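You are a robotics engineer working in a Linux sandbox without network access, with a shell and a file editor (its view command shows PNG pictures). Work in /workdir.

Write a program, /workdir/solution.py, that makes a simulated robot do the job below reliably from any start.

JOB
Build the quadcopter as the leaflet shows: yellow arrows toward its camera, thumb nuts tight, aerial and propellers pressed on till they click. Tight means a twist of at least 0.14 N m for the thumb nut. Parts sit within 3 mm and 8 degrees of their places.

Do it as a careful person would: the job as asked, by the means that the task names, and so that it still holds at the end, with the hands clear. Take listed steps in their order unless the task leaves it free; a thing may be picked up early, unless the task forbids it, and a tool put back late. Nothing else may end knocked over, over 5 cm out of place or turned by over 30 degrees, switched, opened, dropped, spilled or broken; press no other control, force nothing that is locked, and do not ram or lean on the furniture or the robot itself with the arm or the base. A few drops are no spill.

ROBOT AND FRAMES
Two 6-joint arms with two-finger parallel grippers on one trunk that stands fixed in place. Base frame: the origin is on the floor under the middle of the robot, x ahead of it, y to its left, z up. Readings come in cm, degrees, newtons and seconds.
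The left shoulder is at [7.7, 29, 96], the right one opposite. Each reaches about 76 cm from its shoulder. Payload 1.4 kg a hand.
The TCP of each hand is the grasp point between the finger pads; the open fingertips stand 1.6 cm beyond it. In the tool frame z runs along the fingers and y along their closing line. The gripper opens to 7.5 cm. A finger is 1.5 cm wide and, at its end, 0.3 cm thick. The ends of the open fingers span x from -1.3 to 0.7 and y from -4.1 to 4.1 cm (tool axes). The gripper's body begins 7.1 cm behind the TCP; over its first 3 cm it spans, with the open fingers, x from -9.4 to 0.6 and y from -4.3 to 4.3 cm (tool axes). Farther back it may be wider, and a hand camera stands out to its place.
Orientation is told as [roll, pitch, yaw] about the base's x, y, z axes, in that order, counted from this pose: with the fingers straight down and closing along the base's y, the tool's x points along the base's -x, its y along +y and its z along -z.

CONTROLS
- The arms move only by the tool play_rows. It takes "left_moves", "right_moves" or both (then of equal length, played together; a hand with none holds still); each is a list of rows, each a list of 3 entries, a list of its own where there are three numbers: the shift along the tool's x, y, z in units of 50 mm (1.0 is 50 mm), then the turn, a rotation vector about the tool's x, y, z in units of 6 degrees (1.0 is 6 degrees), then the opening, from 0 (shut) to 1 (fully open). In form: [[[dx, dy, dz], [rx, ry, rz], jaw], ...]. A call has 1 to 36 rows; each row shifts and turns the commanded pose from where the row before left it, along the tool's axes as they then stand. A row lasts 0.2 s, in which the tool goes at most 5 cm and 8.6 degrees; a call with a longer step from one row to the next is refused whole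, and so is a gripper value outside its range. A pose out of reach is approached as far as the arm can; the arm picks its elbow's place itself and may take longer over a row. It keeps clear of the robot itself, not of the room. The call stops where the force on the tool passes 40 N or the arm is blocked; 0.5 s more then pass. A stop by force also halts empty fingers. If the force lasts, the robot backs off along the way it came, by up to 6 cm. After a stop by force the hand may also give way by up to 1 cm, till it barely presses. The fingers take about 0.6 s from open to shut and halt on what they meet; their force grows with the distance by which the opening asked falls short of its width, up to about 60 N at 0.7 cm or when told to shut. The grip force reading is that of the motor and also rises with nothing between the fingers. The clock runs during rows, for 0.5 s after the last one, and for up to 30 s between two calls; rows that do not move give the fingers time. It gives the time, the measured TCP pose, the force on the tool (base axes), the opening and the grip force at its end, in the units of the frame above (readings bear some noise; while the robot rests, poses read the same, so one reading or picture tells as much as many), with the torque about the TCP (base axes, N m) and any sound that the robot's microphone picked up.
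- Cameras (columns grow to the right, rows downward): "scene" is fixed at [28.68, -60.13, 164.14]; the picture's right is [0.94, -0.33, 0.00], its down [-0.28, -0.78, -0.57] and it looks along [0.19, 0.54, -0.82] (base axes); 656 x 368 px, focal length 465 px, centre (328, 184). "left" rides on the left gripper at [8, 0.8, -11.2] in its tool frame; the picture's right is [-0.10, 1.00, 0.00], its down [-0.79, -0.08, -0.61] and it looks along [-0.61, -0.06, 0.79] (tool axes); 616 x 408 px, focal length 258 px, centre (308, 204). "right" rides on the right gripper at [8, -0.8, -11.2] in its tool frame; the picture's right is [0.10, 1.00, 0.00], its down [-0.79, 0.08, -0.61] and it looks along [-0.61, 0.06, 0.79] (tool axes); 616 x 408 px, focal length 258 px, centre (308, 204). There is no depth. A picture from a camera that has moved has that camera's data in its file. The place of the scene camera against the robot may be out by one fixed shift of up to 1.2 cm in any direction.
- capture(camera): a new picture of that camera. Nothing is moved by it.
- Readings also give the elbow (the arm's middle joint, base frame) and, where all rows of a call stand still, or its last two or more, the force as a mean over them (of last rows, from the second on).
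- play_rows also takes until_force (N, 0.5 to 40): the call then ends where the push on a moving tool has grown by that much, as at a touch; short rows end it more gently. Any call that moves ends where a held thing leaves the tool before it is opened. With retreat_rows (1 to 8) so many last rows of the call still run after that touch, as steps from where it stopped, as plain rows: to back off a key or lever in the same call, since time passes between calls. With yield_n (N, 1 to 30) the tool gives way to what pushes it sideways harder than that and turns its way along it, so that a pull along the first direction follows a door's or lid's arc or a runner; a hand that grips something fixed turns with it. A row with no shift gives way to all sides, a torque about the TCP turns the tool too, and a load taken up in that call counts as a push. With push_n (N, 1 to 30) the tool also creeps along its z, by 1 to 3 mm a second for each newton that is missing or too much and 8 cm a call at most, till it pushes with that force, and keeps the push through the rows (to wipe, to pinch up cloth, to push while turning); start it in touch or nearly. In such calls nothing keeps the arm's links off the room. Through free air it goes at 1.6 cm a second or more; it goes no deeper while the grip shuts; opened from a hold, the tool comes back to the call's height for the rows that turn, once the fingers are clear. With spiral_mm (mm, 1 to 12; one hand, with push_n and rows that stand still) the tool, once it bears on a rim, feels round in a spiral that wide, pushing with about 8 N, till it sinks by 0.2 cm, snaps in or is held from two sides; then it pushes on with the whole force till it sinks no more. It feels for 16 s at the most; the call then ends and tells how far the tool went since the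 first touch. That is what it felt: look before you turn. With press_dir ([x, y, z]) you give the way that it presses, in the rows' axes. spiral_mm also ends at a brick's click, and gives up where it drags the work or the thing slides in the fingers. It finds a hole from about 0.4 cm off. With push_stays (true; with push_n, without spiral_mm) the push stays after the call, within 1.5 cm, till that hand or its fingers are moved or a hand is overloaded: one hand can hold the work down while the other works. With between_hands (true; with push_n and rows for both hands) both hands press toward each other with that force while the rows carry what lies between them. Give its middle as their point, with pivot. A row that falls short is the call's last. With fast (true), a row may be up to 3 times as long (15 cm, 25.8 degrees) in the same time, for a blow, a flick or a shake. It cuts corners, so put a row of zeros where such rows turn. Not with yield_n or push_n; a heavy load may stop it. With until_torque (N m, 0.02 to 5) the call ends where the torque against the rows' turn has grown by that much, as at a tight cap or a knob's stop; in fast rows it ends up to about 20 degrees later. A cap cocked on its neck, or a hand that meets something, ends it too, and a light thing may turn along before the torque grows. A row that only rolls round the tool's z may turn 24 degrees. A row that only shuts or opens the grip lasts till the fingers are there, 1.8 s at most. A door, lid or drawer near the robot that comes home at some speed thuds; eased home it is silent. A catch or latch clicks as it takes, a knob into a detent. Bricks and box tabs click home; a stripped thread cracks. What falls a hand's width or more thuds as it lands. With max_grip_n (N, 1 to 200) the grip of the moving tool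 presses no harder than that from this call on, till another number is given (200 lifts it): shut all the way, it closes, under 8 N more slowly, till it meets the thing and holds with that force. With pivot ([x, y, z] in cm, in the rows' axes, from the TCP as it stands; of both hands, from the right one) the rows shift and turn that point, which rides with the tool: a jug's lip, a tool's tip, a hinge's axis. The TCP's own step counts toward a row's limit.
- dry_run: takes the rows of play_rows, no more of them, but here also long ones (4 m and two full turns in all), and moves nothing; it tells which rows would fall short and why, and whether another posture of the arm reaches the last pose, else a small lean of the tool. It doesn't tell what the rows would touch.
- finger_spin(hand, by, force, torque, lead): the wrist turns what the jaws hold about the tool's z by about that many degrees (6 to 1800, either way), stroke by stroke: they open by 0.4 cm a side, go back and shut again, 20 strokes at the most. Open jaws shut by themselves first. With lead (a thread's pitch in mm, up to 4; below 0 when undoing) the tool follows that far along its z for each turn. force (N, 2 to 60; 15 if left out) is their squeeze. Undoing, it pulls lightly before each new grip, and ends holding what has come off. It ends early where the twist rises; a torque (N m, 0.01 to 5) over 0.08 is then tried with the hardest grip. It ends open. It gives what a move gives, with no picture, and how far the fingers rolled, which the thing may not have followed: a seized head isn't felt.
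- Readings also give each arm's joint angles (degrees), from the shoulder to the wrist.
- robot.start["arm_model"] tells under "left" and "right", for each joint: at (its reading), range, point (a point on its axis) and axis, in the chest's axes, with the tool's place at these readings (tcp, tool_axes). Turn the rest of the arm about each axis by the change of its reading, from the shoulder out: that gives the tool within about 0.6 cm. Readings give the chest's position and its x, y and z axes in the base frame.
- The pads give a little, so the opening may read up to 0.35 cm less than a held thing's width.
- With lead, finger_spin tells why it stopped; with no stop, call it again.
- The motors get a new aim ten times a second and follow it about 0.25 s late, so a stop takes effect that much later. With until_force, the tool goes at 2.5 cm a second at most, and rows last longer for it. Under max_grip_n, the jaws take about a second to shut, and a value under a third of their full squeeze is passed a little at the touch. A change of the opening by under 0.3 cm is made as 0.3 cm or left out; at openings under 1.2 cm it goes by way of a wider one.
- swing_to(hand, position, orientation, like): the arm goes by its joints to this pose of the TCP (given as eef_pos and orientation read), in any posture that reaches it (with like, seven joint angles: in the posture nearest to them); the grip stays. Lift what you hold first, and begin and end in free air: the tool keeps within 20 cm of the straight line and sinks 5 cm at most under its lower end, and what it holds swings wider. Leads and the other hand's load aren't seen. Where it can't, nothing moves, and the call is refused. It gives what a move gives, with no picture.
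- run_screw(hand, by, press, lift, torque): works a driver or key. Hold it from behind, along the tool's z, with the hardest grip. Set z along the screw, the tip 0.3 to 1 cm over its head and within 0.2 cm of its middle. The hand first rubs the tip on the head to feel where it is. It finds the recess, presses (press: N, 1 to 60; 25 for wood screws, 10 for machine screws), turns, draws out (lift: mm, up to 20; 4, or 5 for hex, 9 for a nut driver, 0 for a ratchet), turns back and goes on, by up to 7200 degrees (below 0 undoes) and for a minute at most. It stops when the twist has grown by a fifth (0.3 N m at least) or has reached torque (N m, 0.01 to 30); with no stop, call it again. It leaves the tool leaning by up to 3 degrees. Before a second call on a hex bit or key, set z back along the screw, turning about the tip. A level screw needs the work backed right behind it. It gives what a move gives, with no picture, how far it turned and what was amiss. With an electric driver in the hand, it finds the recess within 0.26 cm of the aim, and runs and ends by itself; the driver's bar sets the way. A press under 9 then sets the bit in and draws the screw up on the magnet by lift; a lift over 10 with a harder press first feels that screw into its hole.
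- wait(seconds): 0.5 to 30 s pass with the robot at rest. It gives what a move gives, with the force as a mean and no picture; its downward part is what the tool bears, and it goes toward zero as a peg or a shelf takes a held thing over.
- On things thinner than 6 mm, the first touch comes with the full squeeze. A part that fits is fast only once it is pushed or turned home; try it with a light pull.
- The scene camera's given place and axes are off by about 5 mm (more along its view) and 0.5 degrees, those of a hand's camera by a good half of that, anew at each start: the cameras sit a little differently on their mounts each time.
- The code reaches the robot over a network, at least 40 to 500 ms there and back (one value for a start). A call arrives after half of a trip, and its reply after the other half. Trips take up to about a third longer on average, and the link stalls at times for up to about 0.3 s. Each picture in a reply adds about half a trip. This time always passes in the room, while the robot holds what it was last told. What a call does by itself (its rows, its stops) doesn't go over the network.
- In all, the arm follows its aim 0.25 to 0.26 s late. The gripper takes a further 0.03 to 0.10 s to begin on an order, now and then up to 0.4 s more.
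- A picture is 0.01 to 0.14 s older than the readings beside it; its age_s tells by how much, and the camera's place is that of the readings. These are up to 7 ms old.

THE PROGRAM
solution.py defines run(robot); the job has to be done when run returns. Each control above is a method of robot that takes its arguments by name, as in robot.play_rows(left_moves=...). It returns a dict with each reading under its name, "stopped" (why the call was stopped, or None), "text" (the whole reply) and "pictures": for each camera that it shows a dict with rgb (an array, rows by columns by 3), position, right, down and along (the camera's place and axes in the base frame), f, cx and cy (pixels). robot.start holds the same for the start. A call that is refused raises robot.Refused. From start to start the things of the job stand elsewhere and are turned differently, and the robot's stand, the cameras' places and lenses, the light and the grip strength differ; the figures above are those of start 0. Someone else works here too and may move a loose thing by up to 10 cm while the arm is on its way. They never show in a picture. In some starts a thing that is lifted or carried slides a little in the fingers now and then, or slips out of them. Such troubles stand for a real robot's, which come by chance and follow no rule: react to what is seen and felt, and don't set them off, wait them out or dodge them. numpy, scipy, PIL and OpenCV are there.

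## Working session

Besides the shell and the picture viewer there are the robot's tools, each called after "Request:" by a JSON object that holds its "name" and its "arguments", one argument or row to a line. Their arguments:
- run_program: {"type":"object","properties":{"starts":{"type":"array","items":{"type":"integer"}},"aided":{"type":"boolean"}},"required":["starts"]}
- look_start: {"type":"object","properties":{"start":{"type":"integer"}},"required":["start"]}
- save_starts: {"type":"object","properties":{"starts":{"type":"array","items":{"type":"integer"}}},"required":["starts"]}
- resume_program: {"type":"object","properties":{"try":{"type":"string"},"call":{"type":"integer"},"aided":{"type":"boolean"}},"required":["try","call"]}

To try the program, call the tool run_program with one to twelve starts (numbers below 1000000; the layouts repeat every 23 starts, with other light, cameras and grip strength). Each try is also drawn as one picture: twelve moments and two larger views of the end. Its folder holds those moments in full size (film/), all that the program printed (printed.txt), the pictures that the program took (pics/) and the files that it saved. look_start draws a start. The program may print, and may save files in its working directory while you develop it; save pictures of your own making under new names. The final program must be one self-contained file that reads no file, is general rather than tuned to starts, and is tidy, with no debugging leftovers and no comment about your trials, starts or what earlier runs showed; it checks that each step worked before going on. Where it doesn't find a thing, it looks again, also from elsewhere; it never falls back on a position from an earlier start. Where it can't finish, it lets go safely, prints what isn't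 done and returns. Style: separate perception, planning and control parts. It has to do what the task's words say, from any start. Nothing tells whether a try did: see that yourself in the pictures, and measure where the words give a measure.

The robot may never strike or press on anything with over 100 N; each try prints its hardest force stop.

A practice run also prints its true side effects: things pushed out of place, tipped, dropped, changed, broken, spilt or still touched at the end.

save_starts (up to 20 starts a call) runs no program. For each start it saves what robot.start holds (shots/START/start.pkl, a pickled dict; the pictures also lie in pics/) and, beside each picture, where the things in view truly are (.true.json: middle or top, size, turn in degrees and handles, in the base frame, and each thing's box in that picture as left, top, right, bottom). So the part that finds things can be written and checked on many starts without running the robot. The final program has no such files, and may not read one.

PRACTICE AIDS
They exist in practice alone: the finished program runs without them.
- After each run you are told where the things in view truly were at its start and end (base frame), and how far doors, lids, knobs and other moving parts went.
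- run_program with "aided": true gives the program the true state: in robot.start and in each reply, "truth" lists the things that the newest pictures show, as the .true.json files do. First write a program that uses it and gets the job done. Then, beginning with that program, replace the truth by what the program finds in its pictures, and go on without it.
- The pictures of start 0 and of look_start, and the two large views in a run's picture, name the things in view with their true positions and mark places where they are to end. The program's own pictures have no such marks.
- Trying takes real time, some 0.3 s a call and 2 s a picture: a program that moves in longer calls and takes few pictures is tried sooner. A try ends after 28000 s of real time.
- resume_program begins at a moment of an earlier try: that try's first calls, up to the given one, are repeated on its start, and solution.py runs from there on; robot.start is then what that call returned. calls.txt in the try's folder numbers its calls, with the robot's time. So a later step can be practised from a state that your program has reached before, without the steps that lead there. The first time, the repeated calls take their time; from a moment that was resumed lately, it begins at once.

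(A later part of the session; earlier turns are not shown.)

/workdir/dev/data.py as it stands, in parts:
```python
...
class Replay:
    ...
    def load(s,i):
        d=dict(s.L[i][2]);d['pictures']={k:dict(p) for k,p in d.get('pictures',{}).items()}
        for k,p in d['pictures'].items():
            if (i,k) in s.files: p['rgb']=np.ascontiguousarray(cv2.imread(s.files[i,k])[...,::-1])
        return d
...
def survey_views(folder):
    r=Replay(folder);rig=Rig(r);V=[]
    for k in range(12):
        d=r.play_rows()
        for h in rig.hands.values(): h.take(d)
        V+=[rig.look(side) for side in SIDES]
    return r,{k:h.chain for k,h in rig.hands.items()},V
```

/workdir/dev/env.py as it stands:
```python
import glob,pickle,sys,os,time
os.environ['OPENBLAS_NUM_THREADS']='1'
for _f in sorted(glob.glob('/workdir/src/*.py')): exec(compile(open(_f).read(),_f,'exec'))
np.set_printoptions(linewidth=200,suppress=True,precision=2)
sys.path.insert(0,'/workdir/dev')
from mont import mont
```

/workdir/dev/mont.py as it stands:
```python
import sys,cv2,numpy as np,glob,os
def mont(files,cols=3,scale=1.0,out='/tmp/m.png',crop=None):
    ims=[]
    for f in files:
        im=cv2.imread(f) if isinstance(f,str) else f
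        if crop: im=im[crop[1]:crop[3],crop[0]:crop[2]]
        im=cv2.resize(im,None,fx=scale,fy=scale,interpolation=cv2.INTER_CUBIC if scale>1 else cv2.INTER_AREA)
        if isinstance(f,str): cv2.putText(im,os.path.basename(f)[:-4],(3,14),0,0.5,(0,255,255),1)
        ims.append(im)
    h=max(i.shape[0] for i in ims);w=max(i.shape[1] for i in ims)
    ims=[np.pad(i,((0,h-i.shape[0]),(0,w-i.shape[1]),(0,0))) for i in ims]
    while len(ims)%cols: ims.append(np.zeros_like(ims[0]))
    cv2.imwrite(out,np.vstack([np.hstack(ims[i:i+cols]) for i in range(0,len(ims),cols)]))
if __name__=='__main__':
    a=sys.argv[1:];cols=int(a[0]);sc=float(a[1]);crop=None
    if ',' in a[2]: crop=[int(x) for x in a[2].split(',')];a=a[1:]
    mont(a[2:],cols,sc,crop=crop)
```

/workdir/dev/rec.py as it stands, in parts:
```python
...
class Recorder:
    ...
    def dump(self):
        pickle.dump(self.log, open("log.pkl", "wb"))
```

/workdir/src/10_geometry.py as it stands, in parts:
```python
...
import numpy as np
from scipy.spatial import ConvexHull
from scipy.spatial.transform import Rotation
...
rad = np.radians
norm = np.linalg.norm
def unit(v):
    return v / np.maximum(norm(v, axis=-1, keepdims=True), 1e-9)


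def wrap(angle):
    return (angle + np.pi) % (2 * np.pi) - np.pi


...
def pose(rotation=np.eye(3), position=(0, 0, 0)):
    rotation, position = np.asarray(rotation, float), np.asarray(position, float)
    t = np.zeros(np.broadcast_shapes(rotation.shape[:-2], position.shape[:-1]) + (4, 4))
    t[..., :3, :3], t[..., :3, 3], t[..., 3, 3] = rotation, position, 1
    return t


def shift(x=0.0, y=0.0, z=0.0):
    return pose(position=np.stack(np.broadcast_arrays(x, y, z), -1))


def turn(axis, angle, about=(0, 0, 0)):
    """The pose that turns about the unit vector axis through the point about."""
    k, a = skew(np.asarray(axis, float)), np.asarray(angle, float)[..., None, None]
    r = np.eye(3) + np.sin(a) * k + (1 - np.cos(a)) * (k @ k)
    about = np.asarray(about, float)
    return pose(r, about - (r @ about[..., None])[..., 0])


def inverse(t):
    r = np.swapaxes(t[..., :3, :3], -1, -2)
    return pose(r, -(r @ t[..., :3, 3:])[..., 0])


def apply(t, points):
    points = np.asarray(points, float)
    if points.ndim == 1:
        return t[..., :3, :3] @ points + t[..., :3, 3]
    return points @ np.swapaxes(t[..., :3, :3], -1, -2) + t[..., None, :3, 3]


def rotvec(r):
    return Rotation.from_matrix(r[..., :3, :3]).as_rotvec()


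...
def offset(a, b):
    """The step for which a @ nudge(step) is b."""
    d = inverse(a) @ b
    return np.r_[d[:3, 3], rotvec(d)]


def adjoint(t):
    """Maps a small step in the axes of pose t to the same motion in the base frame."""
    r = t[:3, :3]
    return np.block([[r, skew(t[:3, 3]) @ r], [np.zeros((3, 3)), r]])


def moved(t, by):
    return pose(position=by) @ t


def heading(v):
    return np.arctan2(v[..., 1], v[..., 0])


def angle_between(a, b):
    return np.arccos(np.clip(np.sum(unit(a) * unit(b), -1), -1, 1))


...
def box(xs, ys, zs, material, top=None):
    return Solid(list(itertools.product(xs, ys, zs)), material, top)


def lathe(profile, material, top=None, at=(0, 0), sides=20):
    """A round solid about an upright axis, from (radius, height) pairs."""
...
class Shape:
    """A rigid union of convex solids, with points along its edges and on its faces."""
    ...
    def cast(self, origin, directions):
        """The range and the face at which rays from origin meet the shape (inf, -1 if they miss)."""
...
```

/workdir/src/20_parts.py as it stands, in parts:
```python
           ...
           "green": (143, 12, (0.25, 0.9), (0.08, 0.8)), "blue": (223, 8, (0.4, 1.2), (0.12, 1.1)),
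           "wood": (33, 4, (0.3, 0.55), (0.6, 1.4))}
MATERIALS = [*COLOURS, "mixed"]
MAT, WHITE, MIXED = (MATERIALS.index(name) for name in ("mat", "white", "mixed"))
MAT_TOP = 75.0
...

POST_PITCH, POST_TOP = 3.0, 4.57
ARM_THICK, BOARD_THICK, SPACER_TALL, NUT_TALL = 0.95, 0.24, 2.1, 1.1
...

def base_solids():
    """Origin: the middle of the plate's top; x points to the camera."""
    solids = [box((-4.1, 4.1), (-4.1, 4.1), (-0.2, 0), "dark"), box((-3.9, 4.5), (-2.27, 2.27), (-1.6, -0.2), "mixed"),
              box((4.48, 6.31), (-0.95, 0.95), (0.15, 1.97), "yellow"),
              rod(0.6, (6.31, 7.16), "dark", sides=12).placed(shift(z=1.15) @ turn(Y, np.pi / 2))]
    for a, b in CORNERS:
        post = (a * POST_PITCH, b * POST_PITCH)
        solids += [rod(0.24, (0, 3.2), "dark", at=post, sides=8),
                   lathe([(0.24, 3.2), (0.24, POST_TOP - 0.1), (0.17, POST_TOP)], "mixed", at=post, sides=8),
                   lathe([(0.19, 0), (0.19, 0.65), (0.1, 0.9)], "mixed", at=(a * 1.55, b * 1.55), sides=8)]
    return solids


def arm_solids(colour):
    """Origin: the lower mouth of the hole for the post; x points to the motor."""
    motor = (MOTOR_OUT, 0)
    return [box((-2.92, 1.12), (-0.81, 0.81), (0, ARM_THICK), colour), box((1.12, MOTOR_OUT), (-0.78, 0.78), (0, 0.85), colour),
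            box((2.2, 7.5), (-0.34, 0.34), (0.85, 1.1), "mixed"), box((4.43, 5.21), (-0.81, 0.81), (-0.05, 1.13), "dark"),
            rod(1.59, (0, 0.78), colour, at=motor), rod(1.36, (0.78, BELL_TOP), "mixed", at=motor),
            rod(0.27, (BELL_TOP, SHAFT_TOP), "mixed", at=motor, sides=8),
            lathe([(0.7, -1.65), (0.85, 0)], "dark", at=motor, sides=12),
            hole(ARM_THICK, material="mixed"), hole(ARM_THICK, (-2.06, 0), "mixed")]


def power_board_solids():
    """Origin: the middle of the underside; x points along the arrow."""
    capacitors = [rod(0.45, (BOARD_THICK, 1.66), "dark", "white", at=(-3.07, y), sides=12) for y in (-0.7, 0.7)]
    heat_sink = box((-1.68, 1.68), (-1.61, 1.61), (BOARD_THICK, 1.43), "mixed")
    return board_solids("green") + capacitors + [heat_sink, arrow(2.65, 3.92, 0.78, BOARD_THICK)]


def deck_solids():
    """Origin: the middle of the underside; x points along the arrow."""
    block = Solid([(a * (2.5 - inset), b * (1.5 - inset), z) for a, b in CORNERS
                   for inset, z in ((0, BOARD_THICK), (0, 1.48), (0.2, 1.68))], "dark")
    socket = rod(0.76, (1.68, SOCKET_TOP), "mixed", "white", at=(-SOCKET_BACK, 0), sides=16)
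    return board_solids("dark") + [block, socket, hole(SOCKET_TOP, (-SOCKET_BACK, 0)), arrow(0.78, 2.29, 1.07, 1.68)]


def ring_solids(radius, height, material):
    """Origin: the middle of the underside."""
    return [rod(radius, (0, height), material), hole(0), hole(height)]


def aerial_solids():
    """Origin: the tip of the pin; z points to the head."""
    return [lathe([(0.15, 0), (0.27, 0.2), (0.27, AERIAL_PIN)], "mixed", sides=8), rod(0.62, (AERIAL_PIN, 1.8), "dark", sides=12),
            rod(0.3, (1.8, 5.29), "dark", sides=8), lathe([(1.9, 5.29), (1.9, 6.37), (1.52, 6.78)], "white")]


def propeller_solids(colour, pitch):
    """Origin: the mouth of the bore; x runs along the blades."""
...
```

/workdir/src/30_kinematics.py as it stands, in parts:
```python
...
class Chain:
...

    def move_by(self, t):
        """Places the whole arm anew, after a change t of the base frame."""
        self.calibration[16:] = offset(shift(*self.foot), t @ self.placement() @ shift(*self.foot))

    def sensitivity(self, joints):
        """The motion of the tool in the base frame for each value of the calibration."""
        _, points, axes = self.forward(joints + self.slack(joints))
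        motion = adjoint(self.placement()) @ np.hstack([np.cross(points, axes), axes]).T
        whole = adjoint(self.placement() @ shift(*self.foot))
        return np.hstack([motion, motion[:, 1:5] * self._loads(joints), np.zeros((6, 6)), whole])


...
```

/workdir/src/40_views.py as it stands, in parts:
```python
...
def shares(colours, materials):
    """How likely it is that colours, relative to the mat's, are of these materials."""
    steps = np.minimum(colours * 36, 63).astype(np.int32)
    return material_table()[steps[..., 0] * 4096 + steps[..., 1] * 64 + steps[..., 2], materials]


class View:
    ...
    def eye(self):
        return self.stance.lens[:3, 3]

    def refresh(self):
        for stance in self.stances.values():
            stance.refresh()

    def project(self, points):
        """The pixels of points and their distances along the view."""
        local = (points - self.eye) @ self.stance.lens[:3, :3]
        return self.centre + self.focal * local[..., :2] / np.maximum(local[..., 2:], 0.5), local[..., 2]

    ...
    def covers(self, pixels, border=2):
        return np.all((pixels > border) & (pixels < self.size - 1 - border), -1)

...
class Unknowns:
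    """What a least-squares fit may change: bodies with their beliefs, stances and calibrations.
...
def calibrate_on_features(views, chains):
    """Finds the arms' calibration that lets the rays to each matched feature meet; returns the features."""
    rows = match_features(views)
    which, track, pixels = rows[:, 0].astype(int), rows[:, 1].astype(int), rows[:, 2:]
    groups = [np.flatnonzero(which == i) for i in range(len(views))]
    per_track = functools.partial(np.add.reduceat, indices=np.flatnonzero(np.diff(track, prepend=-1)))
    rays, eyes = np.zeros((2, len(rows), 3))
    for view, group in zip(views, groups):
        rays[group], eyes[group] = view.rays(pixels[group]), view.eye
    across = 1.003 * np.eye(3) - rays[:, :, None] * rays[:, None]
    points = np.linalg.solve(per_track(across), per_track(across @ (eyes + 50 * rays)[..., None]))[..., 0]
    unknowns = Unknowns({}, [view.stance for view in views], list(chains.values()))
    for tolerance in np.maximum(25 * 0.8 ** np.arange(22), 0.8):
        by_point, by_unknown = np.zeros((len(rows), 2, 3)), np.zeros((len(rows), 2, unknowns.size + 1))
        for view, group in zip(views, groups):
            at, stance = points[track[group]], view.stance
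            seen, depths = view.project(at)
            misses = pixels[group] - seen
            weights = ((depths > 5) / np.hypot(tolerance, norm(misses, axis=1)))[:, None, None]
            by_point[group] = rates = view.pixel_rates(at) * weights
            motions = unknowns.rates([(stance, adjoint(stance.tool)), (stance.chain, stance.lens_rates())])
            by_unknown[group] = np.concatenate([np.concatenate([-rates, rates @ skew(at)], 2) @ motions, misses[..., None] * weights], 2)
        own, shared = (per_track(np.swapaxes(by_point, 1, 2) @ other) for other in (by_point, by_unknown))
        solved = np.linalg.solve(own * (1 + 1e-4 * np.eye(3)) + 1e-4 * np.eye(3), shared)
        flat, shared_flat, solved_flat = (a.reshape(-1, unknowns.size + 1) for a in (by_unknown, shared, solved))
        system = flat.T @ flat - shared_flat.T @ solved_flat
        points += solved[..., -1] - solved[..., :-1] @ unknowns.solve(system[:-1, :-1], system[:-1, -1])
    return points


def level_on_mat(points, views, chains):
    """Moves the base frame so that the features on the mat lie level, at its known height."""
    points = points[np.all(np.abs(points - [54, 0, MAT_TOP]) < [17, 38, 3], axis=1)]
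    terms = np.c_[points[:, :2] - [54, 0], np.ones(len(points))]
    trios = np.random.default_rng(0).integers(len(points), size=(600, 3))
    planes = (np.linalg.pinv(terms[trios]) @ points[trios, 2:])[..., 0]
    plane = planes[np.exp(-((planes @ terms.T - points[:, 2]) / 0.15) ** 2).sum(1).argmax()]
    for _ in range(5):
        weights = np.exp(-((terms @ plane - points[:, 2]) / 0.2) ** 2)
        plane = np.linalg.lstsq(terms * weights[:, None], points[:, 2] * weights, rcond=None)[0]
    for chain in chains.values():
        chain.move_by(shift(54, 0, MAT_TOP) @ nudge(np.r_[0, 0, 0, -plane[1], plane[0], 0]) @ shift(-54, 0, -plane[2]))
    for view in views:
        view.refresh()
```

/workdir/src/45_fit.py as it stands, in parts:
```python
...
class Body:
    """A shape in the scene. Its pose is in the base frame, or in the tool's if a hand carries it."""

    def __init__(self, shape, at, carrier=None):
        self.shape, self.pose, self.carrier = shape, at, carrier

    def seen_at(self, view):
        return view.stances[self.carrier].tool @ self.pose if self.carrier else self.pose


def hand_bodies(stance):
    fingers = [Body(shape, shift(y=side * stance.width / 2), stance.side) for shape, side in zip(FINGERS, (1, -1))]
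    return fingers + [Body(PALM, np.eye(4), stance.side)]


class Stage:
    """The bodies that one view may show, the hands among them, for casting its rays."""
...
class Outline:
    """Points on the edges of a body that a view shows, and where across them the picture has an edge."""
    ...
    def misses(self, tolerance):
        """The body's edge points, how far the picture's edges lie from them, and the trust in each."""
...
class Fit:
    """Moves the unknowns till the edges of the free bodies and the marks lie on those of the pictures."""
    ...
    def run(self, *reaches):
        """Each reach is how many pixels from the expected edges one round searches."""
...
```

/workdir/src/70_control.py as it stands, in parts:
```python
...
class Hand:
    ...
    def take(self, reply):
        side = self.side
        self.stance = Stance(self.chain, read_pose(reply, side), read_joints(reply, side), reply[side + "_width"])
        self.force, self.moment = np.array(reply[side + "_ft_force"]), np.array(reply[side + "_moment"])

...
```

```bash
cd /workdir; python3 - <<'E'
s=open('src/20_parts.py').read()
s=s.replace('(33, 4, (0.3, 0.55), (0.6, 1.4))','(33, 4, (0.28, 0.48), (0.6, 1.4))')
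s=s.replace('''POST_PITCH, POST_TOP = 3.0, 4.57''','''PLATE_TOP, POST_PITCH, POST_TOP = 1.6, 3.0, 4.6''')
s=s.replace('''def base_solids():''','''def mat_solids():
    """The mat on its wooden board. Origin: the middle of its top."""
    return [box((-19, 19), (-44, 44), (-0.6, -0.05), "wood"), box((-18.47, 18.47), (-43.48, 43.48), (-0.05, 0), "mat")]


def base_solids():''')
s=s.replace("lathe([(0.7, -1.65)","lathe([(0.7, -1.6)")
s+='''

def settled(shape, down, weight_at):
    """The pose in which a shape comes to lie on the mat when it is put there with this side down."""
    planes, down = ConvexHull(shape.corners).equations, np.asarray(down, float)
    for _ in range(8):
        down = planes[np.argmax(planes[:, :3] @ down / -(planes[:, :3] @ weight_at + planes[:, 3])), :3]
    lean = pose(Rotation.align_vectors([-Z], [down])[0].as_matrix())
    middle = apply(lean, shape.middle)
    return moved(lean, [-middle[0], -middle[1], MAT_TOP - apply(lean, shape.corners)[:, 2].min()])


class Kind:
    """One sort of part: its shape, its telling colour, and the ways in which it may lie.

    Its symmetries are the turns that leave it as it is; round parts may also spin about their z.
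    """

    def __init__(self, name, solids, colour, count, downs, weight_at=None, symmetries=(), is_round=False):
        self.name, self.shape, self.colour, self.count = name, Shape(solids), MATERIALS.index(colour), count
        self.weight_at = self.shape.middle if weight_at is None else np.array(weight_at, float)
        self.rests = [settled(self.shape, down, self.weight_at) for down in downs]
        self.symmetries, self.is_round = np.array([np.eye(4), *symmetries]), is_round


def ring_kind(name, radius, height, colour):
    flip = turn(X, np.pi, (0, 0, height / 2))
    return Kind(name, ring_solids(radius, height, colour), colour, 4, [-Z, X], symmetries=[flip], is_round=True)


MAT_SHAPE = Shape(mat_solids(), spacing=1.0)
BASE = Kind("base plate", base_solids(), "dark", 1, [-Z])
ORANGE_ARM, BLUE_ARM = (Kind(colour + " motor arm", arm_solids(colour), colour, 2, [-Z, Y, -Y, Z], (6.3, 0, 0.8))
                        for colour in ("orange", "blue"))
POWER_BOARD = Kind("power board", power_board_solids(), "green", 1, [-Z, Z], (0, 0, 0.4))
DECK = Kind("controller deck", deck_solids(), "dark", 1, [-Z, Z], (0, 0, 0.5))
SPACER = ring_kind("spacer", 0.635, SPACER_TALL, "red")
NUT = ring_kind("thumb nut", 1.05, NUT_TALL, "yellow")
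AERIAL = Kind("aerial", aerial_solids(), "white", 1, [X, Z], (0, 0, 4.8), is_round=True)
GREEN_PROPELLER, WHITE_PROPELLER = (
    Kind(colour + " propeller", propeller_solids(colour, pitch), colour, 2, [-Z, Y], (0, 0, 0.7), [turn(Z, np.pi)])
    for colour, pitch in (("green", -0.31), ("white", 0.31)))
LOOSE_KINDS = [POWER_BOARD, ORANGE_ARM, BLUE_ARM, DECK, GREEN_PROPELLER, NUT, SPACER, AERIAL, WHITE_PROPELLER]
for _kind in (ORANGE_ARM, BLUE_ARM):
    _kind.rests.append(shift(-ORANGE_ARM.shape.middle[0], 0, MAT_TOP + PLATE_TOP))
'''
open('src/20_parts.py','w').write(s)
s=open('src/45_fit.py').read()
s=s.replace('''    def __init__(self, shape, at, carrier=None):
        self.shape, self.pose, self.carrier = shape, at, carrier
''','''    def __init__(self, shape, at, carrier=None, kind=None):
        self.shape, self.pose, self.carrier, self.kind = shape, at, carrier, kind

    @property
    def middle(self):
        return apply(self.pose, self.shape.middle)

    def belief(self, shift_spread, turn_spread):
        """That the body's middle is about where it is, and the body turned about as it is."""
        about_middle = adjoint(shift(*-self.shape.middle))
        information = np.diag(np.r_[[shift_spread] * 3, [rad(turn_spread)] * 3] ** -2.0)
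        return self.pose, about_middle.T @ information @ about_middle
''')
open('src/45_fit.py','w').write(s)
E
cat > src/50_find.py <<'E'


# ======================================================================== perception: finding parts

def uncovered(view, bodies):
    """A mask of the pixels that neither the hands nor these bodies cover."""
    mask = np.ones(view.rgb.shape[:2], np.uint8)
    for body in [*bodies, *(body for stance in view.stances.values() for body in hand_bodies(stance))]:
        at = body.seen_at(view)
        for solid in body.shape.solids:
            pixels, depths = view.project(apply(at, solid.corners))
            if depths.max() > 1:
                cv2.fillConvexPoly(mask, cv2.convexHull(pixels.astype(np.int32)), 0)
    return cv2.erode(mask, np.ones((5, 5), np.uint8))


def take_mat_colour(view, bare):
    """Sets a view's white balance from points of bare mat; tells if it shows enough of them."""
    pixels, depths = view.project(bare)
    columns, rows = pixels[view.covers(pixels) & (depths > 1) & (norm(bare - view.eye, axis=1) < 50)].astype(int).T
    colours = view.rgb[rows, columns][uncovered(view, [])[rows, columns] > 0]
    if len(colours) >= 40:
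        view.mat_colour = np.median(colours, axis=0).astype(np.float32)
    return len(colours) >= 40


def grid(xs, ys, zs):
    return np.stack(np.meshgrid(xs, ys, zs, indexing="ij"), -1)


class Evidence:
    """For cells of space: in what share of the views each material shows where the cell is."""
    CELL = 0.4

    def __init__(self, views, hiding, low, high):
        self.low = np.array(low, float)
        self.cells = grid(*(np.arange(a, b + 0.01, self.CELL) for a, b in zip(low, high)))
        points = self.cells.reshape(-1, 3).astype(np.float32)
        sums, self.weights = np.zeros((len(points), len(MATERIALS)), np.float32), np.zeros(len(points), np.float32)
        for view in views:
            layers = shares(view.rgb / view.mat_colour, slice(None))
            layers = cv2.GaussianBlur(layers, (5, 5), 0.9) * uncovered(view, hiding)[..., None]
            layers[..., MIXED] = uncovered(view, hiding)
            pixels, depths = view.project(points)
            rows = np.flatnonzero(view.covers(pixels, 0) & (depths > 3))
            found = layers[tuple(np.round(pixels[rows, ::-1]).astype(int).T)]
            sums[rows] += found * (25 / np.maximum(norm(points[rows] - view.eye, axis=1), 15))[:, None] ** 2
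        self.weights = sums[:, MIXED].reshape(self.cells.shape[:3])
        self.shares = (sums / (sums[:, MIXED:] + 0.15)).T.reshape(-1, *self.cells.shape[:3]).copy()

    def at(self, points, materials):
        places = (points - self.low) / self.CELL
        layers = np.broadcast_to(materials, places.shape[:-1])
        return ndimage.map_coordinates(self.shares, [layers, *np.moveaxis(places, -1, 0)], order=1, mode="nearest")

    def forget(self, body):
        near = np.nonzero(norm(self.cells[:, :, 0, :2] - body.middle[:2], axis=-1) < body.shape.radius + 0.5)
        inside = body.shape.depth(apply(inverse(body.pose), self.cells[near])) > -0.25
        self.shares[:, near[0], near[1]] *= ~inside

    def suggest(self, kind, count, lifts=(0, 0.4, 0.8)):
        """The likeliest poses of a kind of part, best first."""
        seeds = self.cells[:, :, 0][self.shares[kind.colour].max(-1) > 0.4] * [1, 1, 0]
        if not len(seeds):
            return []
        found = []
        for rest in kind.rests:
            template = Template(kind, rest)
            rest = moved(rest, -apply(rest, template.anchor) * [1, 1, 0])
            upright = kind.is_round and abs(rest[2, 2]) > 0.99
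            bearings = np.linspace(0, 2 * np.pi, 1 if upright else round(12 + 4 * kind.shape.radius), endpoint=False)
            for lift in lifts:
                anchor = apply(rest, template.anchor) + [0, 0, lift]
                near = seeds[self.at(seeds + anchor, kind.colour) > 0.35]
                for bearing in bearings if len(near) else []:
                    at = shift(z=lift) @ turn(Z, bearing) @ rest
                    scores = self._coarse_scores(template, at, near)
                    found += [(scores[k], moved(at, near[k]), template) for k in self._peaks(scores, near, count)]
        poses = []
        for _, at, template in sorted(found, key=lambda item: -item[0]):
            if len(poses) < count and not any(kind.alike(at, other, 1.0, 25) for other, _ in poses):
                poses.append((at, template))
        return sorted((self._polish(at, template, kind) for at, template in poses), key=lambda item: -item[0])

    def _coarse_scores(self, template, at, places):
        size = np.array(self.shares.shape[1:])
        steps = np.round((apply(at, template.points) - self.low * Z) / self.CELL).astype(int)
        steps[:, 2] = np.clip(steps[:, 2], 0, size[2] - 1)
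        strides = np.array([size[1] * size[2], size[2], 1])
        starts = np.round((places - self.low * [1, 1, 0]) / self.CELL).astype(int) @ strides
        cells = starts[:, None] + (steps @ strides + template.materials * size.prod())
        return self.shares.take(cells, mode="clip") @ template.weights

    @staticmethod
    def _peaks(scores, places, count):
        scores = scores.copy()
        for _ in range(count):
            k = scores.argmax()
            if scores[k] < 0.15:
                return
            scores[norm(places - places[k], axis=1) < 1.5] = 0
            yield k

    def _polish(self, at, template, kind):
        random, middle = np.random.default_rng(0), shift(*kind.shape.middle)
        for size in np.geomspace(0.35, 0.08, 8):
            steps = random.normal(size=(60, 6)) * size * np.r_[[1] * 3, [1 / kind.shape.radius] * 3]
            steps[0] = 0
            trials = at @ middle @ pose(Rotation.from_rotvec(steps[:, 3:]).as_matrix(), steps[:, :3]) @ inverse(middle)
            sunk = np.maximum(MAT_TOP - 0.1 - apply(trials, kind.shape.corners)[..., 2].min(1), 0)
            scores = self.at(apply(trials, template.points), template.materials) @ template.weights - 0.2 * sunk
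            at = trials[scores.argmax()]
        return scores.max(), at


class Template:
    """Points that should show a part's materials as it lies, and points round it that shouldn't."""

    def __init__(self, kind, rest):
        shape = kind.shape
        normals, materials = shape.normals[shape.skin_faces], shape.materials[shape.skin_faces]
        rising = normals @ rest[2, :3]
        shown = (rising > -0.3) & (materials != MIXED)
        points, self.materials, weights = [], [], []
        for material in np.unique(materials[shown]):
            rows = np.flatnonzero(shown & (materials == material))
            picked = rows[::1 + len(rows) // 60]
            points.append(shape.skin_points[picked] - 0.1 * normals[picked])
            self.materials += [material] * len(picked)
            weights += [len(rows) ** 0.5 / len(picked)] * len(picked)
        own = points[list(np.unique(materials[shown])).index(kind.colour)]
        self.anchor = own[norm(own - own.mean(0), axis=1).argmin()]
        around = (shape.skin_points + 0.8 * normals)[np.abs(rising) < 0.6]
        around = around[(shape.depth(around) < -0.6) & (apply(rest, around)[:, 2] > MAT_TOP)]
        around = around[::1 + len(around) // 40]
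        self.points = np.vstack(points + [around])
        self.materials = np.array(self.materials + [kind.colour] * len(around))
        self.weights = np.r_[np.array(weights) / sum(weights), [-0.8 / len(around)] * len(around)].astype(np.float32)


def shown_skin(stage, body, count=150):
    """Pixels and materials of points on a body's faces that a view shows, and their share of those facing it."""
    view, shape, at = stage.view, body.shape, body.seen_at(stage.view)
    towards = unit(apply(inverse(at), view.eye) - shape.skin_points)
    rows = np.flatnonzero(np.sum(towards * shape.normals[shape.skin_faces], 1) > 0.2)
    rows = rows[::1 + len(rows) // count]
    points = apply(at, shape.skin_points[rows])
    pixels, depths = view.project(points)
    shown = view.covers(pixels) & (depths > 3)
    if shown.any():
        shown[shown] = stage.cast(pixels[shown])[0] > norm(points[shown] - view.eye, axis=1) - 0.2
    return pixels[shown], shape.materials[shape.skin_faces[rows[shown]]], shown.mean()


def views_of(body, views, bodies, count):
    """The views that show the body best."""
    merits = []
    for view in views:
        middle = apply(body.seen_at(view), body.shape.middle)
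        pixel, depth = view.project(middle)
        near = depth > 3 and view.covers(pixel, -view.focal * body.shape.radius / depth)
        merits.append(shown_skin(Stage(view, bodies), body, 30)[2] / norm(middle - view.eye) if near else 0)
    return [views[k] for k in np.argsort(merits)[::-1][:count] if merits[k] > 0.25 * max(merits)]


def agreement(body, views, bodies):
    """How well the colours and the edges in the views bear the body out, from 0 to 1."""
    colours, materials, edges = [], [], []
    for view in views:
        stage = Stage(view, bodies)
        pixels, own, _ = shown_skin(stage, body)
        outline = Outline(stage, body, 2)
        if len(pixels) and len(outline.rows):
            colours.append(shares(view.colours(pixels[None])[0], own))
            materials.append(own)
            edges.append(outline.misses(0.8)[2][outline.clear])
    if not colours:
        return 0.0
    colours, materials, edges = map(np.concatenate, (colours, materials, edges))
    known = materials != MIXED
    if not known.any() or not len(edges):
        return 0.0
    return float(np.average(colours[known], weights=np.bincount(materials)[materials[known]] ** -0.4) * edges.mean())


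def overlap(a, b):
    """How deep two bodies reach into each other."""
    if norm(a.middle - b.middle) > a.shape.radius + b.shape.radius:
        return 0.0
    return max(one.shape.depth(apply(inverse(one.pose) @ other.pose, other.shape.cloud)).max() for one, other in ((a, b), (b, a)))


def find(kind, wanted, evidence, views, bodies, lifts=(0, 0.4, 0.8)):
    """Up to so many parts of a kind that the views show besides the known bodies, with their agreement."""
    tried = []
    for _, at in evidence.suggest(kind, 6 + 3 * wanted, lifts):
        body = Body(kind.shape, at, kind=kind)
        if any(kind.alike(at, other.pose, 0.4, 10) for _, other in tried):
            continue
        best = views_of(body, views, bodies + [body], 6)
        Fit(best, bodies + [body], Unknowns({body: body.belief(0.5, 10)}, [], [])).run(8, 5, 3)
        tried.append((agreement(body, best, bodies + [body]), body))
    found = []
    for score, body in sorted(tried, key=lambda item: -item[0]):
        others = [other for other in bodies if other.kind] + [other for _, other in found]
        if len(found) < wanted and score > 0.15 and all(overlap(body, other) < 0.3 for other in others):
            found.append((score, body))
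    find.rest = [round(s, 2) for s, b in sorted(tried, key=lambda item: -item[0]) if all(overlap(b, o) < 0.3 for _, o in found)][:2]
    return found


def find_mat(views):
    """The mat, as the largest field of its colour round the middle of the table."""
    middle = grid(np.arange(40, 70.0), np.arange(-30, 31.0), [MAT_TOP]).reshape(-1, 3)
    evidence = Evidence([view for view in views if take_mat_colour(view, middle)], [], (28, -64, MAT_TOP), (84, 64, MAT_TOP))
    field = cv2.morphologyEx((evidence.shares[MAT, :, :, 0] > 0.4).astype(np.uint8), cv2.MORPH_OPEN, np.ones((7, 7), np.uint8))
    labels = ndimage.label(field)[0]
    points = evidence.cells[:, :, 0][labels == np.bincount(labels[labels > 0]).argmax()]
    centre, sides, angle = cv2.minAreaRect(points[:, :2].astype(np.float32))
    bearing = wrap(2 * rad(angle + (90 if sides[0] > sides[1] else 0))) / 2
    return Body(MAT_SHAPE, shift(*centre, MAT_TOP) @ turn(Z, bearing))
E
python3 - <<'E'
s=open('src/10_geometry.py').read()
s=s.replace("from scipy.spatial import ConvexHull","from scipy import ndimage\nfrom scipy.spatial import ConvexHull");open('src/10_geometry.py','w').write(s)
s=open('src/20_parts.py').read()
s=s.replace('''self.symmetries, self.is_round = np.array([np.eye(4), *symmetries]), is_round
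''','''self.symmetries, self.is_round = np.array([np.eye(4), *symmetries]), is_round

    def gap(self, a, b):
        """How far apart the middles of two poses are, and the least turn between them in degrees."""
        twins = a @ self.symmetries
        turns = angle_between(twins[:, :3, 2], b[:3, 2]) if self.is_round else norm(rotvec(inverse(twins) @ b), axis=1)
        return norm(apply(a, self.shape.middle) - apply(b, self.shape.middle)), np.degrees(turns.min())

    def alike(self, a, b, distance, degrees):
        if norm(a[:3, 3] - b[:3, 3]) > distance + 2 * self.shape.radius:
            return False
        apart, turned = self.gap(a, b)
        return apart < distance and turned < degrees
''');open('src/20_parts.py','w').write(s)
s=open('src/40_views.py').read()
s=s[:s.index("\n\ndef level_on_mat")];s=s.replace("    return points\n","").replace("; returns the features.",".")
open('src/40_views.py','w').write(s)
E
cat > /tmp/a.py <<'E'
exec(open('/workdir/dev/env.py').read());exec(open('/workdir/dev/data.py').read())
for k in [BASE]+LOOSE_KINDS: print(k.name,[(round(np.degrees(angle_between(r[:3,2],Z))),apply(r,k.shape.middle)[2].round(2)) for r in k.rests])
for s in range(12):
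    r,ch,V=survey_views(f'runs/008_start{s}');t=time.time()
    calibrate_on_features(V,ch);t1=time.time()
    mat=find_mat(V);p0=mat.pose
    bare=apply(mat.pose,grid(np.arange(-16,17.),np.arange(-41,42.),[0]).reshape(-1,3));ok=[take_mat_colour(v,bare) for v in V]
    Fit(V,[mat],Unknowns({mat:mat.belief(1.5,2)},[],[])).run(24,14,8)
    Fit(V,[mat],Unknowns({mat:mat.belief(1.5,2)},[v.stance for v in V],list(ch.values()))).run(8,4)
    p1=mat.pose;flat=shift(*p1[:2,3],MAT_TOP)@turn(Z,heading(p1[:3,0]))
    for c in ch.values(): c.move_by(flat@inverse(p1))
    for v in V: v.refresh()
    mat.pose=flat
    print(s,'%.1f %.1f'%(t1-t,time.time()-t1),sum(ok),offset(np.eye(4),p0)*[1,1,1,57,57,57],offset(np.eye(4),p1)*[1,1,1,57,57,57],round(agreement(mat,V,[mat]),2),np.array([offset(np.eye(4),v.stance.fix) for v in V]).std(0)*[1,1,1,57,57,57])
    pickle.dump((ch,V,mat.pose),open(f'/tmp/sv{s}.pkl','wb'))
E
python3 /tmp/a.py
```

```text
base plate [(0, np.float64(78.1))]
power board [(0, np.float64(75.83)), (177, np.float64(75.69))]
orange motor arm [(8, np.float64(76.76)), (90, np.float64(76.26)), (90, np.float64(76.26)), (169, np.float64(76.43)), (0, np.float64(77.41))]
blue motor arm [(8, np.float64(76.76)), (90, np.float64(76.26)), (90, np.float64(76.26)), (169, np.float64(76.43)), (0, np.float64(77.41))]
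controller deck [(0, np.float64(76.4)), (158, np.float64(76.13))]
green propeller [(0, np.float64(76.01)), (90, np.float64(75.8))]
thumb nut [(0, np.float64(75.56)), (90, np.float64(76.04))]
spacer [(0, np.float64(76.06)), (90, np.float64(75.63))]
aerial [(73, np.float64(76.26)), (180, np.float64(78.39))]
white propeller [(0, np.float64(76.01)), (90, np.float64(75.8))]
0 2.1 1.0 24 [52.99  2.18 75.    0.    0.    0.34] [53.16  2.48 74.47  0.02  0.95  0.5 ] 0.24 [0.04 0.02 0.02 0.04 0.07 0.09]
1 2.2 1.0 24 [52.6 -3.4 75.   0.   0.   0. ] [53.35 -3.09 73.93 -0.03  1.23  0.09] 0.26 [0.05 0.02 0.03 0.05 0.06 0.08]
2 2.4 1.0 24 [53.6 -2.8 75.   0.   0.   0. ] [53.84 -2.44 74.39  0.23  0.7   0.56] 0.24 [0.05 0.03 0.02 0.04 0.05 0.1 ]
3 2.0 1.0 24 [52.8 -7.8 75.   0.   0.   0. ] [53.62 -7.48 73.68  0.07  1.18  0.36] 0.25 [0.06 0.03 0.03 0.06 0.05 0.08]
4 2.5 1.0 24 [53.71 -7.55 75.    0.    0.    0.5 ] [54.26 -7.16 73.97  0.05  1.31  0.74] 0.22 [0.04 0.03 0.03 0.07 0.05 0.1 ]
5 2.0 1.0 24 [54.4 -1.  75.   0.   0.   0. ] [55.13  1.37 73.81  0.19  1.39 -0.34] 0.23 [0.05 0.03 0.03 0.05 0.05 0.08]
6 1.8 0.9 24 [52.88 -8.79 75.    0.    0.   -0.59] [53.51 -8.39 73.89  0.14  1.31 -0.62] 0.26 [0.05 0.04 0.03 0.06 0.06 0.09]
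7 1.9 1.0 24 [54.2  2.2 75.   0.   0.   0. ] [54.44  2.5  74.35  0.08  0.94  0.41] 0.26 [0.04 0.03 0.03 0.06 0.07 0.06]
8 2.3 1.0 24 [55.  -7.8 75.   0.   0.   0. ] [55.25 -7.84 74.54  0.    0.62  0.35] 0.22 [0.04 0.03 0.03 0.05 0.06 0.08]
9 2.1 1.1 24 [54.6  2.  75.   0.   0.   0. ] [55.08  2.14 74.18  0.18  1.06  0.19] 0.24 [0.04 0.03 0.03 0.06 0.05 0.08]
10 2.5 1.0 24 [53.76 10.67 75.    0.    0.    0.43] [54.2  12.28 74.14  0.14  0.8   0.3 ] 0.22 [0.06 0.03 0.03 0.05 0.06 0.08]
11 2.5 1.1 24 [53.87  0.22 75.    0.    0.   -0.9 ] [54.43  1.08 74.02 -0.06  1.22 -0.85] 0.22 [0.04 0.03 0.03 0.05 0.06 0.08]
```

```bash
cd /workdir; python3 - <<'E'
s=open('src/30_kinematics.py').read()
a=s.index("    def move_by(");b=s.index("    def sensitivity(")
s=s[:a]+s[b:]
open('src/30_kinematics.py','w').write(s)
E
cat > src/55_scene.py <<'E'


class Scene:
    """What the pictures have shown: the mat, the drone so far, the loose parts and the fixtures."""

    def __init__(self, views, chains):
        self.chains = list(chains.values())
        calibrate_on_features(views, chains)
        self.mat, self.built, self.loose = find_mat(views), [], []
        self.bare = grid(np.arange(-16, 17.0), np.arange(-41, 42.0), [0]).reshape(-1, 3)
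        for view in views:
            self.balance(view)
        Fit(views, self.bodies, Unknowns({self.mat: self.mat.belief(1.5, 2)}, [], [])).run(30, 24, 14, 8)
        self.calibrate(views, 8, 4)
        evidence = Evidence(views, [], *self.bounds())
        self.base = [body for _, body in find(BASE, 1, evidence, views, self.bodies, lifts=[0])][0]
        self.built.append(self.base)
        evidence.forget(self.base)
        self.scores = {}
        for kind in LOOSE_KINDS:
            for score, body in find(kind, kind.count, evidence, views, self.bodies):
                self.loose.append(body)
                evidence.forget(body)
                self.scores[body] = score, find.rest
        self.calibrate(views, 4, 3)
        self.evidence = evidence

    @property
    def bodies(self):
        return [self.mat, *self.built, *self.loose]

    def bounds(self):
        corners = apply(self.mat.pose, self.mat.shape.corners)
        return (*corners.min(0)[:2] - [4, 8], MAT_TOP + 0.2), (*corners.max(0)[:2] + 8, MAT_TOP + 4.6)

    def balance(self, view):
        return take_mat_colour(view, apply(self.mat.pose, self.bare))

    def calibrate(self, views, *reaches):
        """Fits the arms' calibration and all bodies at once, with the mat level at its height."""
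        level = shift(*self.mat.pose[:2, 3], MAT_TOP) @ turn(Z, heading(self.mat.pose[:3, 0]))
        beliefs = {body: body.belief(0.5, 10) for body in self.bodies}
        beliefs[self.mat] = level, np.diag(np.array([3, 3, 0.005, 1e-4, 1e-4, 0.1]) ** -2)
        Fit(views, self.bodies, Unknowns(beliefs, [view.stance for view in views], self.chains)).run(*reaches)
E
cat >> dev/data.py <<'E'
TRUTH_NAME={'motor arm':('orange motor arm','blue motor arm'),'satellite aerial':('aerial',),'propeller':('green propeller','white propeller')}
def truth_of(r):
    T={}
    for n,k,d in r.L:
        for t in d.get('truth',[]): T[(t['name'],*np.round(np.array(t['centre'])/1.5))]=t
    return list(T.values())
def report(scene,r):
    T=truth_of(r);out=[]
    for k in LOOSE_KINDS:
        B=[b for b in scene.loose if b.kind is k];line=f'{k.name[:12]:12s}'
        for b in B:
            c=[t for t in T if k.name in TRUTH_NAME.get(t['name'],(t['name'],))]
            d=min([norm(np.array(t['centre'])-b.middle) for t in c],default=9)
            line+=' %.2f'%scene.scores[b][0]+('/%.1f'%d if d<3 else '/?  ')
        out.append(line+(' MISSING' if len(B)<k.count else '')+' '+str(scene.scores[B[0]][1] if B else ''))
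    return out
def draw_bodies(view,bodies,show,scale=1):
    im=cv2.resize(view.rgb[...,::-1].copy(),None,fx=scale,fy=scale,interpolation=cv2.INTER_CUBIC);st=Stage(view,bodies)
    for b in show:
        o=Outline(st,b,2)
        if not len(o.rows): continue
        for p,t in zip(o.pixels,o.misses(.8)[2]): cv2.circle(im,tuple((((p+.5)*scale-.5)*16).astype(int)),10,(0,255,0) if t>.4 else (255,0,255),-1,cv2.LINE_AA,4)
    return im
E
cat > /tmp/a.py <<'E'
exec(open('/workdir/dev/env.py').read());exec(open('/workdir/dev/data.py').read())
for s in map(int,sys.argv[1:]):
    r,ch,V=survey_views(glob.glob(f'runs/00[89]_start{s}')[0]);t=time.time()
    sc=Scene(V,ch);print(s,'%.1fs'%(time.time()-t),offset(sc.mat.pose@turn(Z,np.pi),sc.base.pose)*[1,1,1,57,57,57]);print('\n'.join(report(sc,r)))
    pickle.dump((ch,V,sc),open(f'/tmp/sv{s}.pkl','wb'))
E
python3 /tmp/a.py 0 11
```

```text
0 16.0s [-0.98  0.03  1.69  0.08  0.07 -0.04]
power board  0.44/1.2 [0.44, 0.28]
orange motor 0.34/1.5 0.32/1.5 [0.34, 0.32]
blue motor a 0.50/1.4 0.49/1.4 [0.5, 0.49]
controller d MISSING 
green propel 0.46/1.0 0.40/?   [0.17, 0.17]
thumb nut    0.39/1.2 0.39/0.8 0.34/1.1 0.34/1.0 [0.39, 0.39]
spacer       0.42/1.4 0.41/1.4 0.37/1.3 0.35/1.3 [0.42, 0.41]
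aerial       0.42/1.3 [0.42, 0.03]
white propel 0.34/0.8 0.34/0.8 [0.09, 0.08]
11 15.5s [-0.97  0.05  1.71 -0.1   0.01 -0.04]
power board  0.34/1.2 [0.34, 0.22]
orange motor 0.20/1.1 0.19/1.5 [0.2, 0.19]
blue motor a 0.41/1.3 0.39/0.9 [0.41, 0.39]
controller d MISSING 
green propel 0.46/?   0.41/?   []
thumb nut    0.29/0.8 0.28/0.9 0.28/1.1 0.27/0.9 [0.29, 0.28]
spacer       0.31/1.0 0.29/1.1 0.28/1.1 0.26/0.9 [0.31, 0.29]
aerial       MISSING 
white propel 0.49/?   0.48/0.8 [0.09, 0.07]
```

```bash
cd /workdir; python3 - <<'E'
s=open('src/50_find.py').read()
s=s.replace('''    """How deep two bodies reach into each other."""''','''    """The share of the faces of one body that lie on or in the other."""''')
s=s.replace("return max(one.shape.depth(apply(inverse(one.pose) @ other.pose, other.shape.cloud)).max() for one, other in ((a, b), (b, a)))","""return max(np.mean(one.shape.depth(apply(inverse(one.pose) @ other.pose, other.shape.cloud)) > -0.1)
               for one, other in ((a, b), (b, a)))""").replace("overlap(body, other) < 0.3","overlap(body, other) < 0.2").replace("overlap(b, o) < 0.3","overlap(b, o) < 0.2")
open('src/50_find.py','w').write(s)
s=open('dev/data.py').read()
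s=s.replace("T=truth_of(r);out=[]","T=truth_of(r);out=[];G=shift(54.5,5*round((scene.mat.pose[1,3]-2)/5)+2,75)@inverse(scene.mat.pose)").replace("np.array(t['centre'])-b.middle","np.array(t['centre'])-apply(G,b.middle)")
open('dev/data.py','w').write(s)
E
cat > /tmp/b.py <<'E'
exec(open('/workdir/dev/env.py').read());exec(open('/workdir/dev/data.py').read())
ch,V,sc=pickle.load(open('/tmp/sv11.pkl','rb'))
ev=Evidence(V,[],*sc.bounds())
pal=np.array([(190,170,150),(255,255,255),(30,30,30),(0,0,255),(0,120,255),(0,230,230),(0,160,0),(255,60,0),(90,150,190),(0,0,0)])
ims=[]
for z in (0,3):
    S=ev.shares[:,:,:,z].copy();S[MIXED]=0
    im=np.einsum('mxy,mc->xyc',S,pal)+(1-S.sum(0))[...,None]*[128,0,128];ims.append(im[::-1,::-1].astype(np.uint8))
mont(ims,1,5)
ev.forget(sc.base)
for k in (DECK,AERIAL):
  for score,at in ev.suggest(k,9):
    b=Body(k.shape,at,kind=k);m=b.middle;best=views_of(b,V,[sc.mat,b],6)
    Fit(best,[sc.mat,b],Unknowns({b:b.belief(.5,10)},[],[])).run(8,5,3)
    print(round(score,2),m,np.degrees(heading(at[:3,0])).round(),at[2,2].round(2),b.middle,round(agreement(b,best,[sc.mat,b]),2))
E
python3 /tmp/b.py
```

```text
0.35 [54.8   1.94 76.45] -7.0 -0.99 [55.83  1.02 75.29] 0.26
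0.33 [54.78 -0.   76.38] -19.0 -0.99 [55.47  0.47 75.88] 0.08
0.32 [54.81  1.57 76.4 ] -164.0 -1.0 [55.3   1.5  75.73] 0.11
0.32 [56.18  2.03 76.37] 165.0 -0.99 [55.72  1.63 75.94] 0.1
0.31 [55.81  2.09 76.35] 78.0 -0.99 [55.8   1.33 75.37] 0.18
0.3 [55.05 -0.07 76.51] 86.0 -0.98 [55.83  1.02 75.29] 0.26
0.3 [56.77  0.25 76.45] 178.0 -0.98 [55.88  0.58 75.94] 0.11
0.3 [55.49  2.77 76.3 ] 89.0 -1.0 [55.69  2.02 75.72] 0.14
0.29 [53.96  0.59 76.43] 9.0 -0.99 [54.29  0.81 75.63] 0.07
0.15 [ 29.61 -39.89  76.87] -10.0 0.53 [ 29.94 -39.93  76.63] 0.02
0.14 [ 29.56 -42.82  76.72] -6.0 0.49 [ 29.71 -43.26  77.04] 0.02
0.14 [ 29.56 -42.65  76.79] -13.0 0.51 [ 29.32 -43.2   77.28] 0.03
0.14 [ 29.61 -43.24  76.64] -18.0 0.46 [ 29.42 -43.37  76.83] 0.03
0.11 [ 30.01 -26.55  76.87] -45.0 0.31 [ 30.02 -26.6   76.74] 0.03
0.1 [ 29.96 -25.05  77.16] -2.0 0.4 [ 29.82 -25.11  77.42] 0.03
0.1 [ 30.   -27.19  76.72] -0.0 0.33 [ 30.21 -27.06  76.65] 0.03
0.1 [ 29.71 -47.9   76.65] -14.0 0.25 [ 29.45 -48.14  76.77] 0.02
0.09 [ 29.73 -48.06  76.38] -10.0 0.39 [ 29.36 -47.89  76.94] 0.02
```

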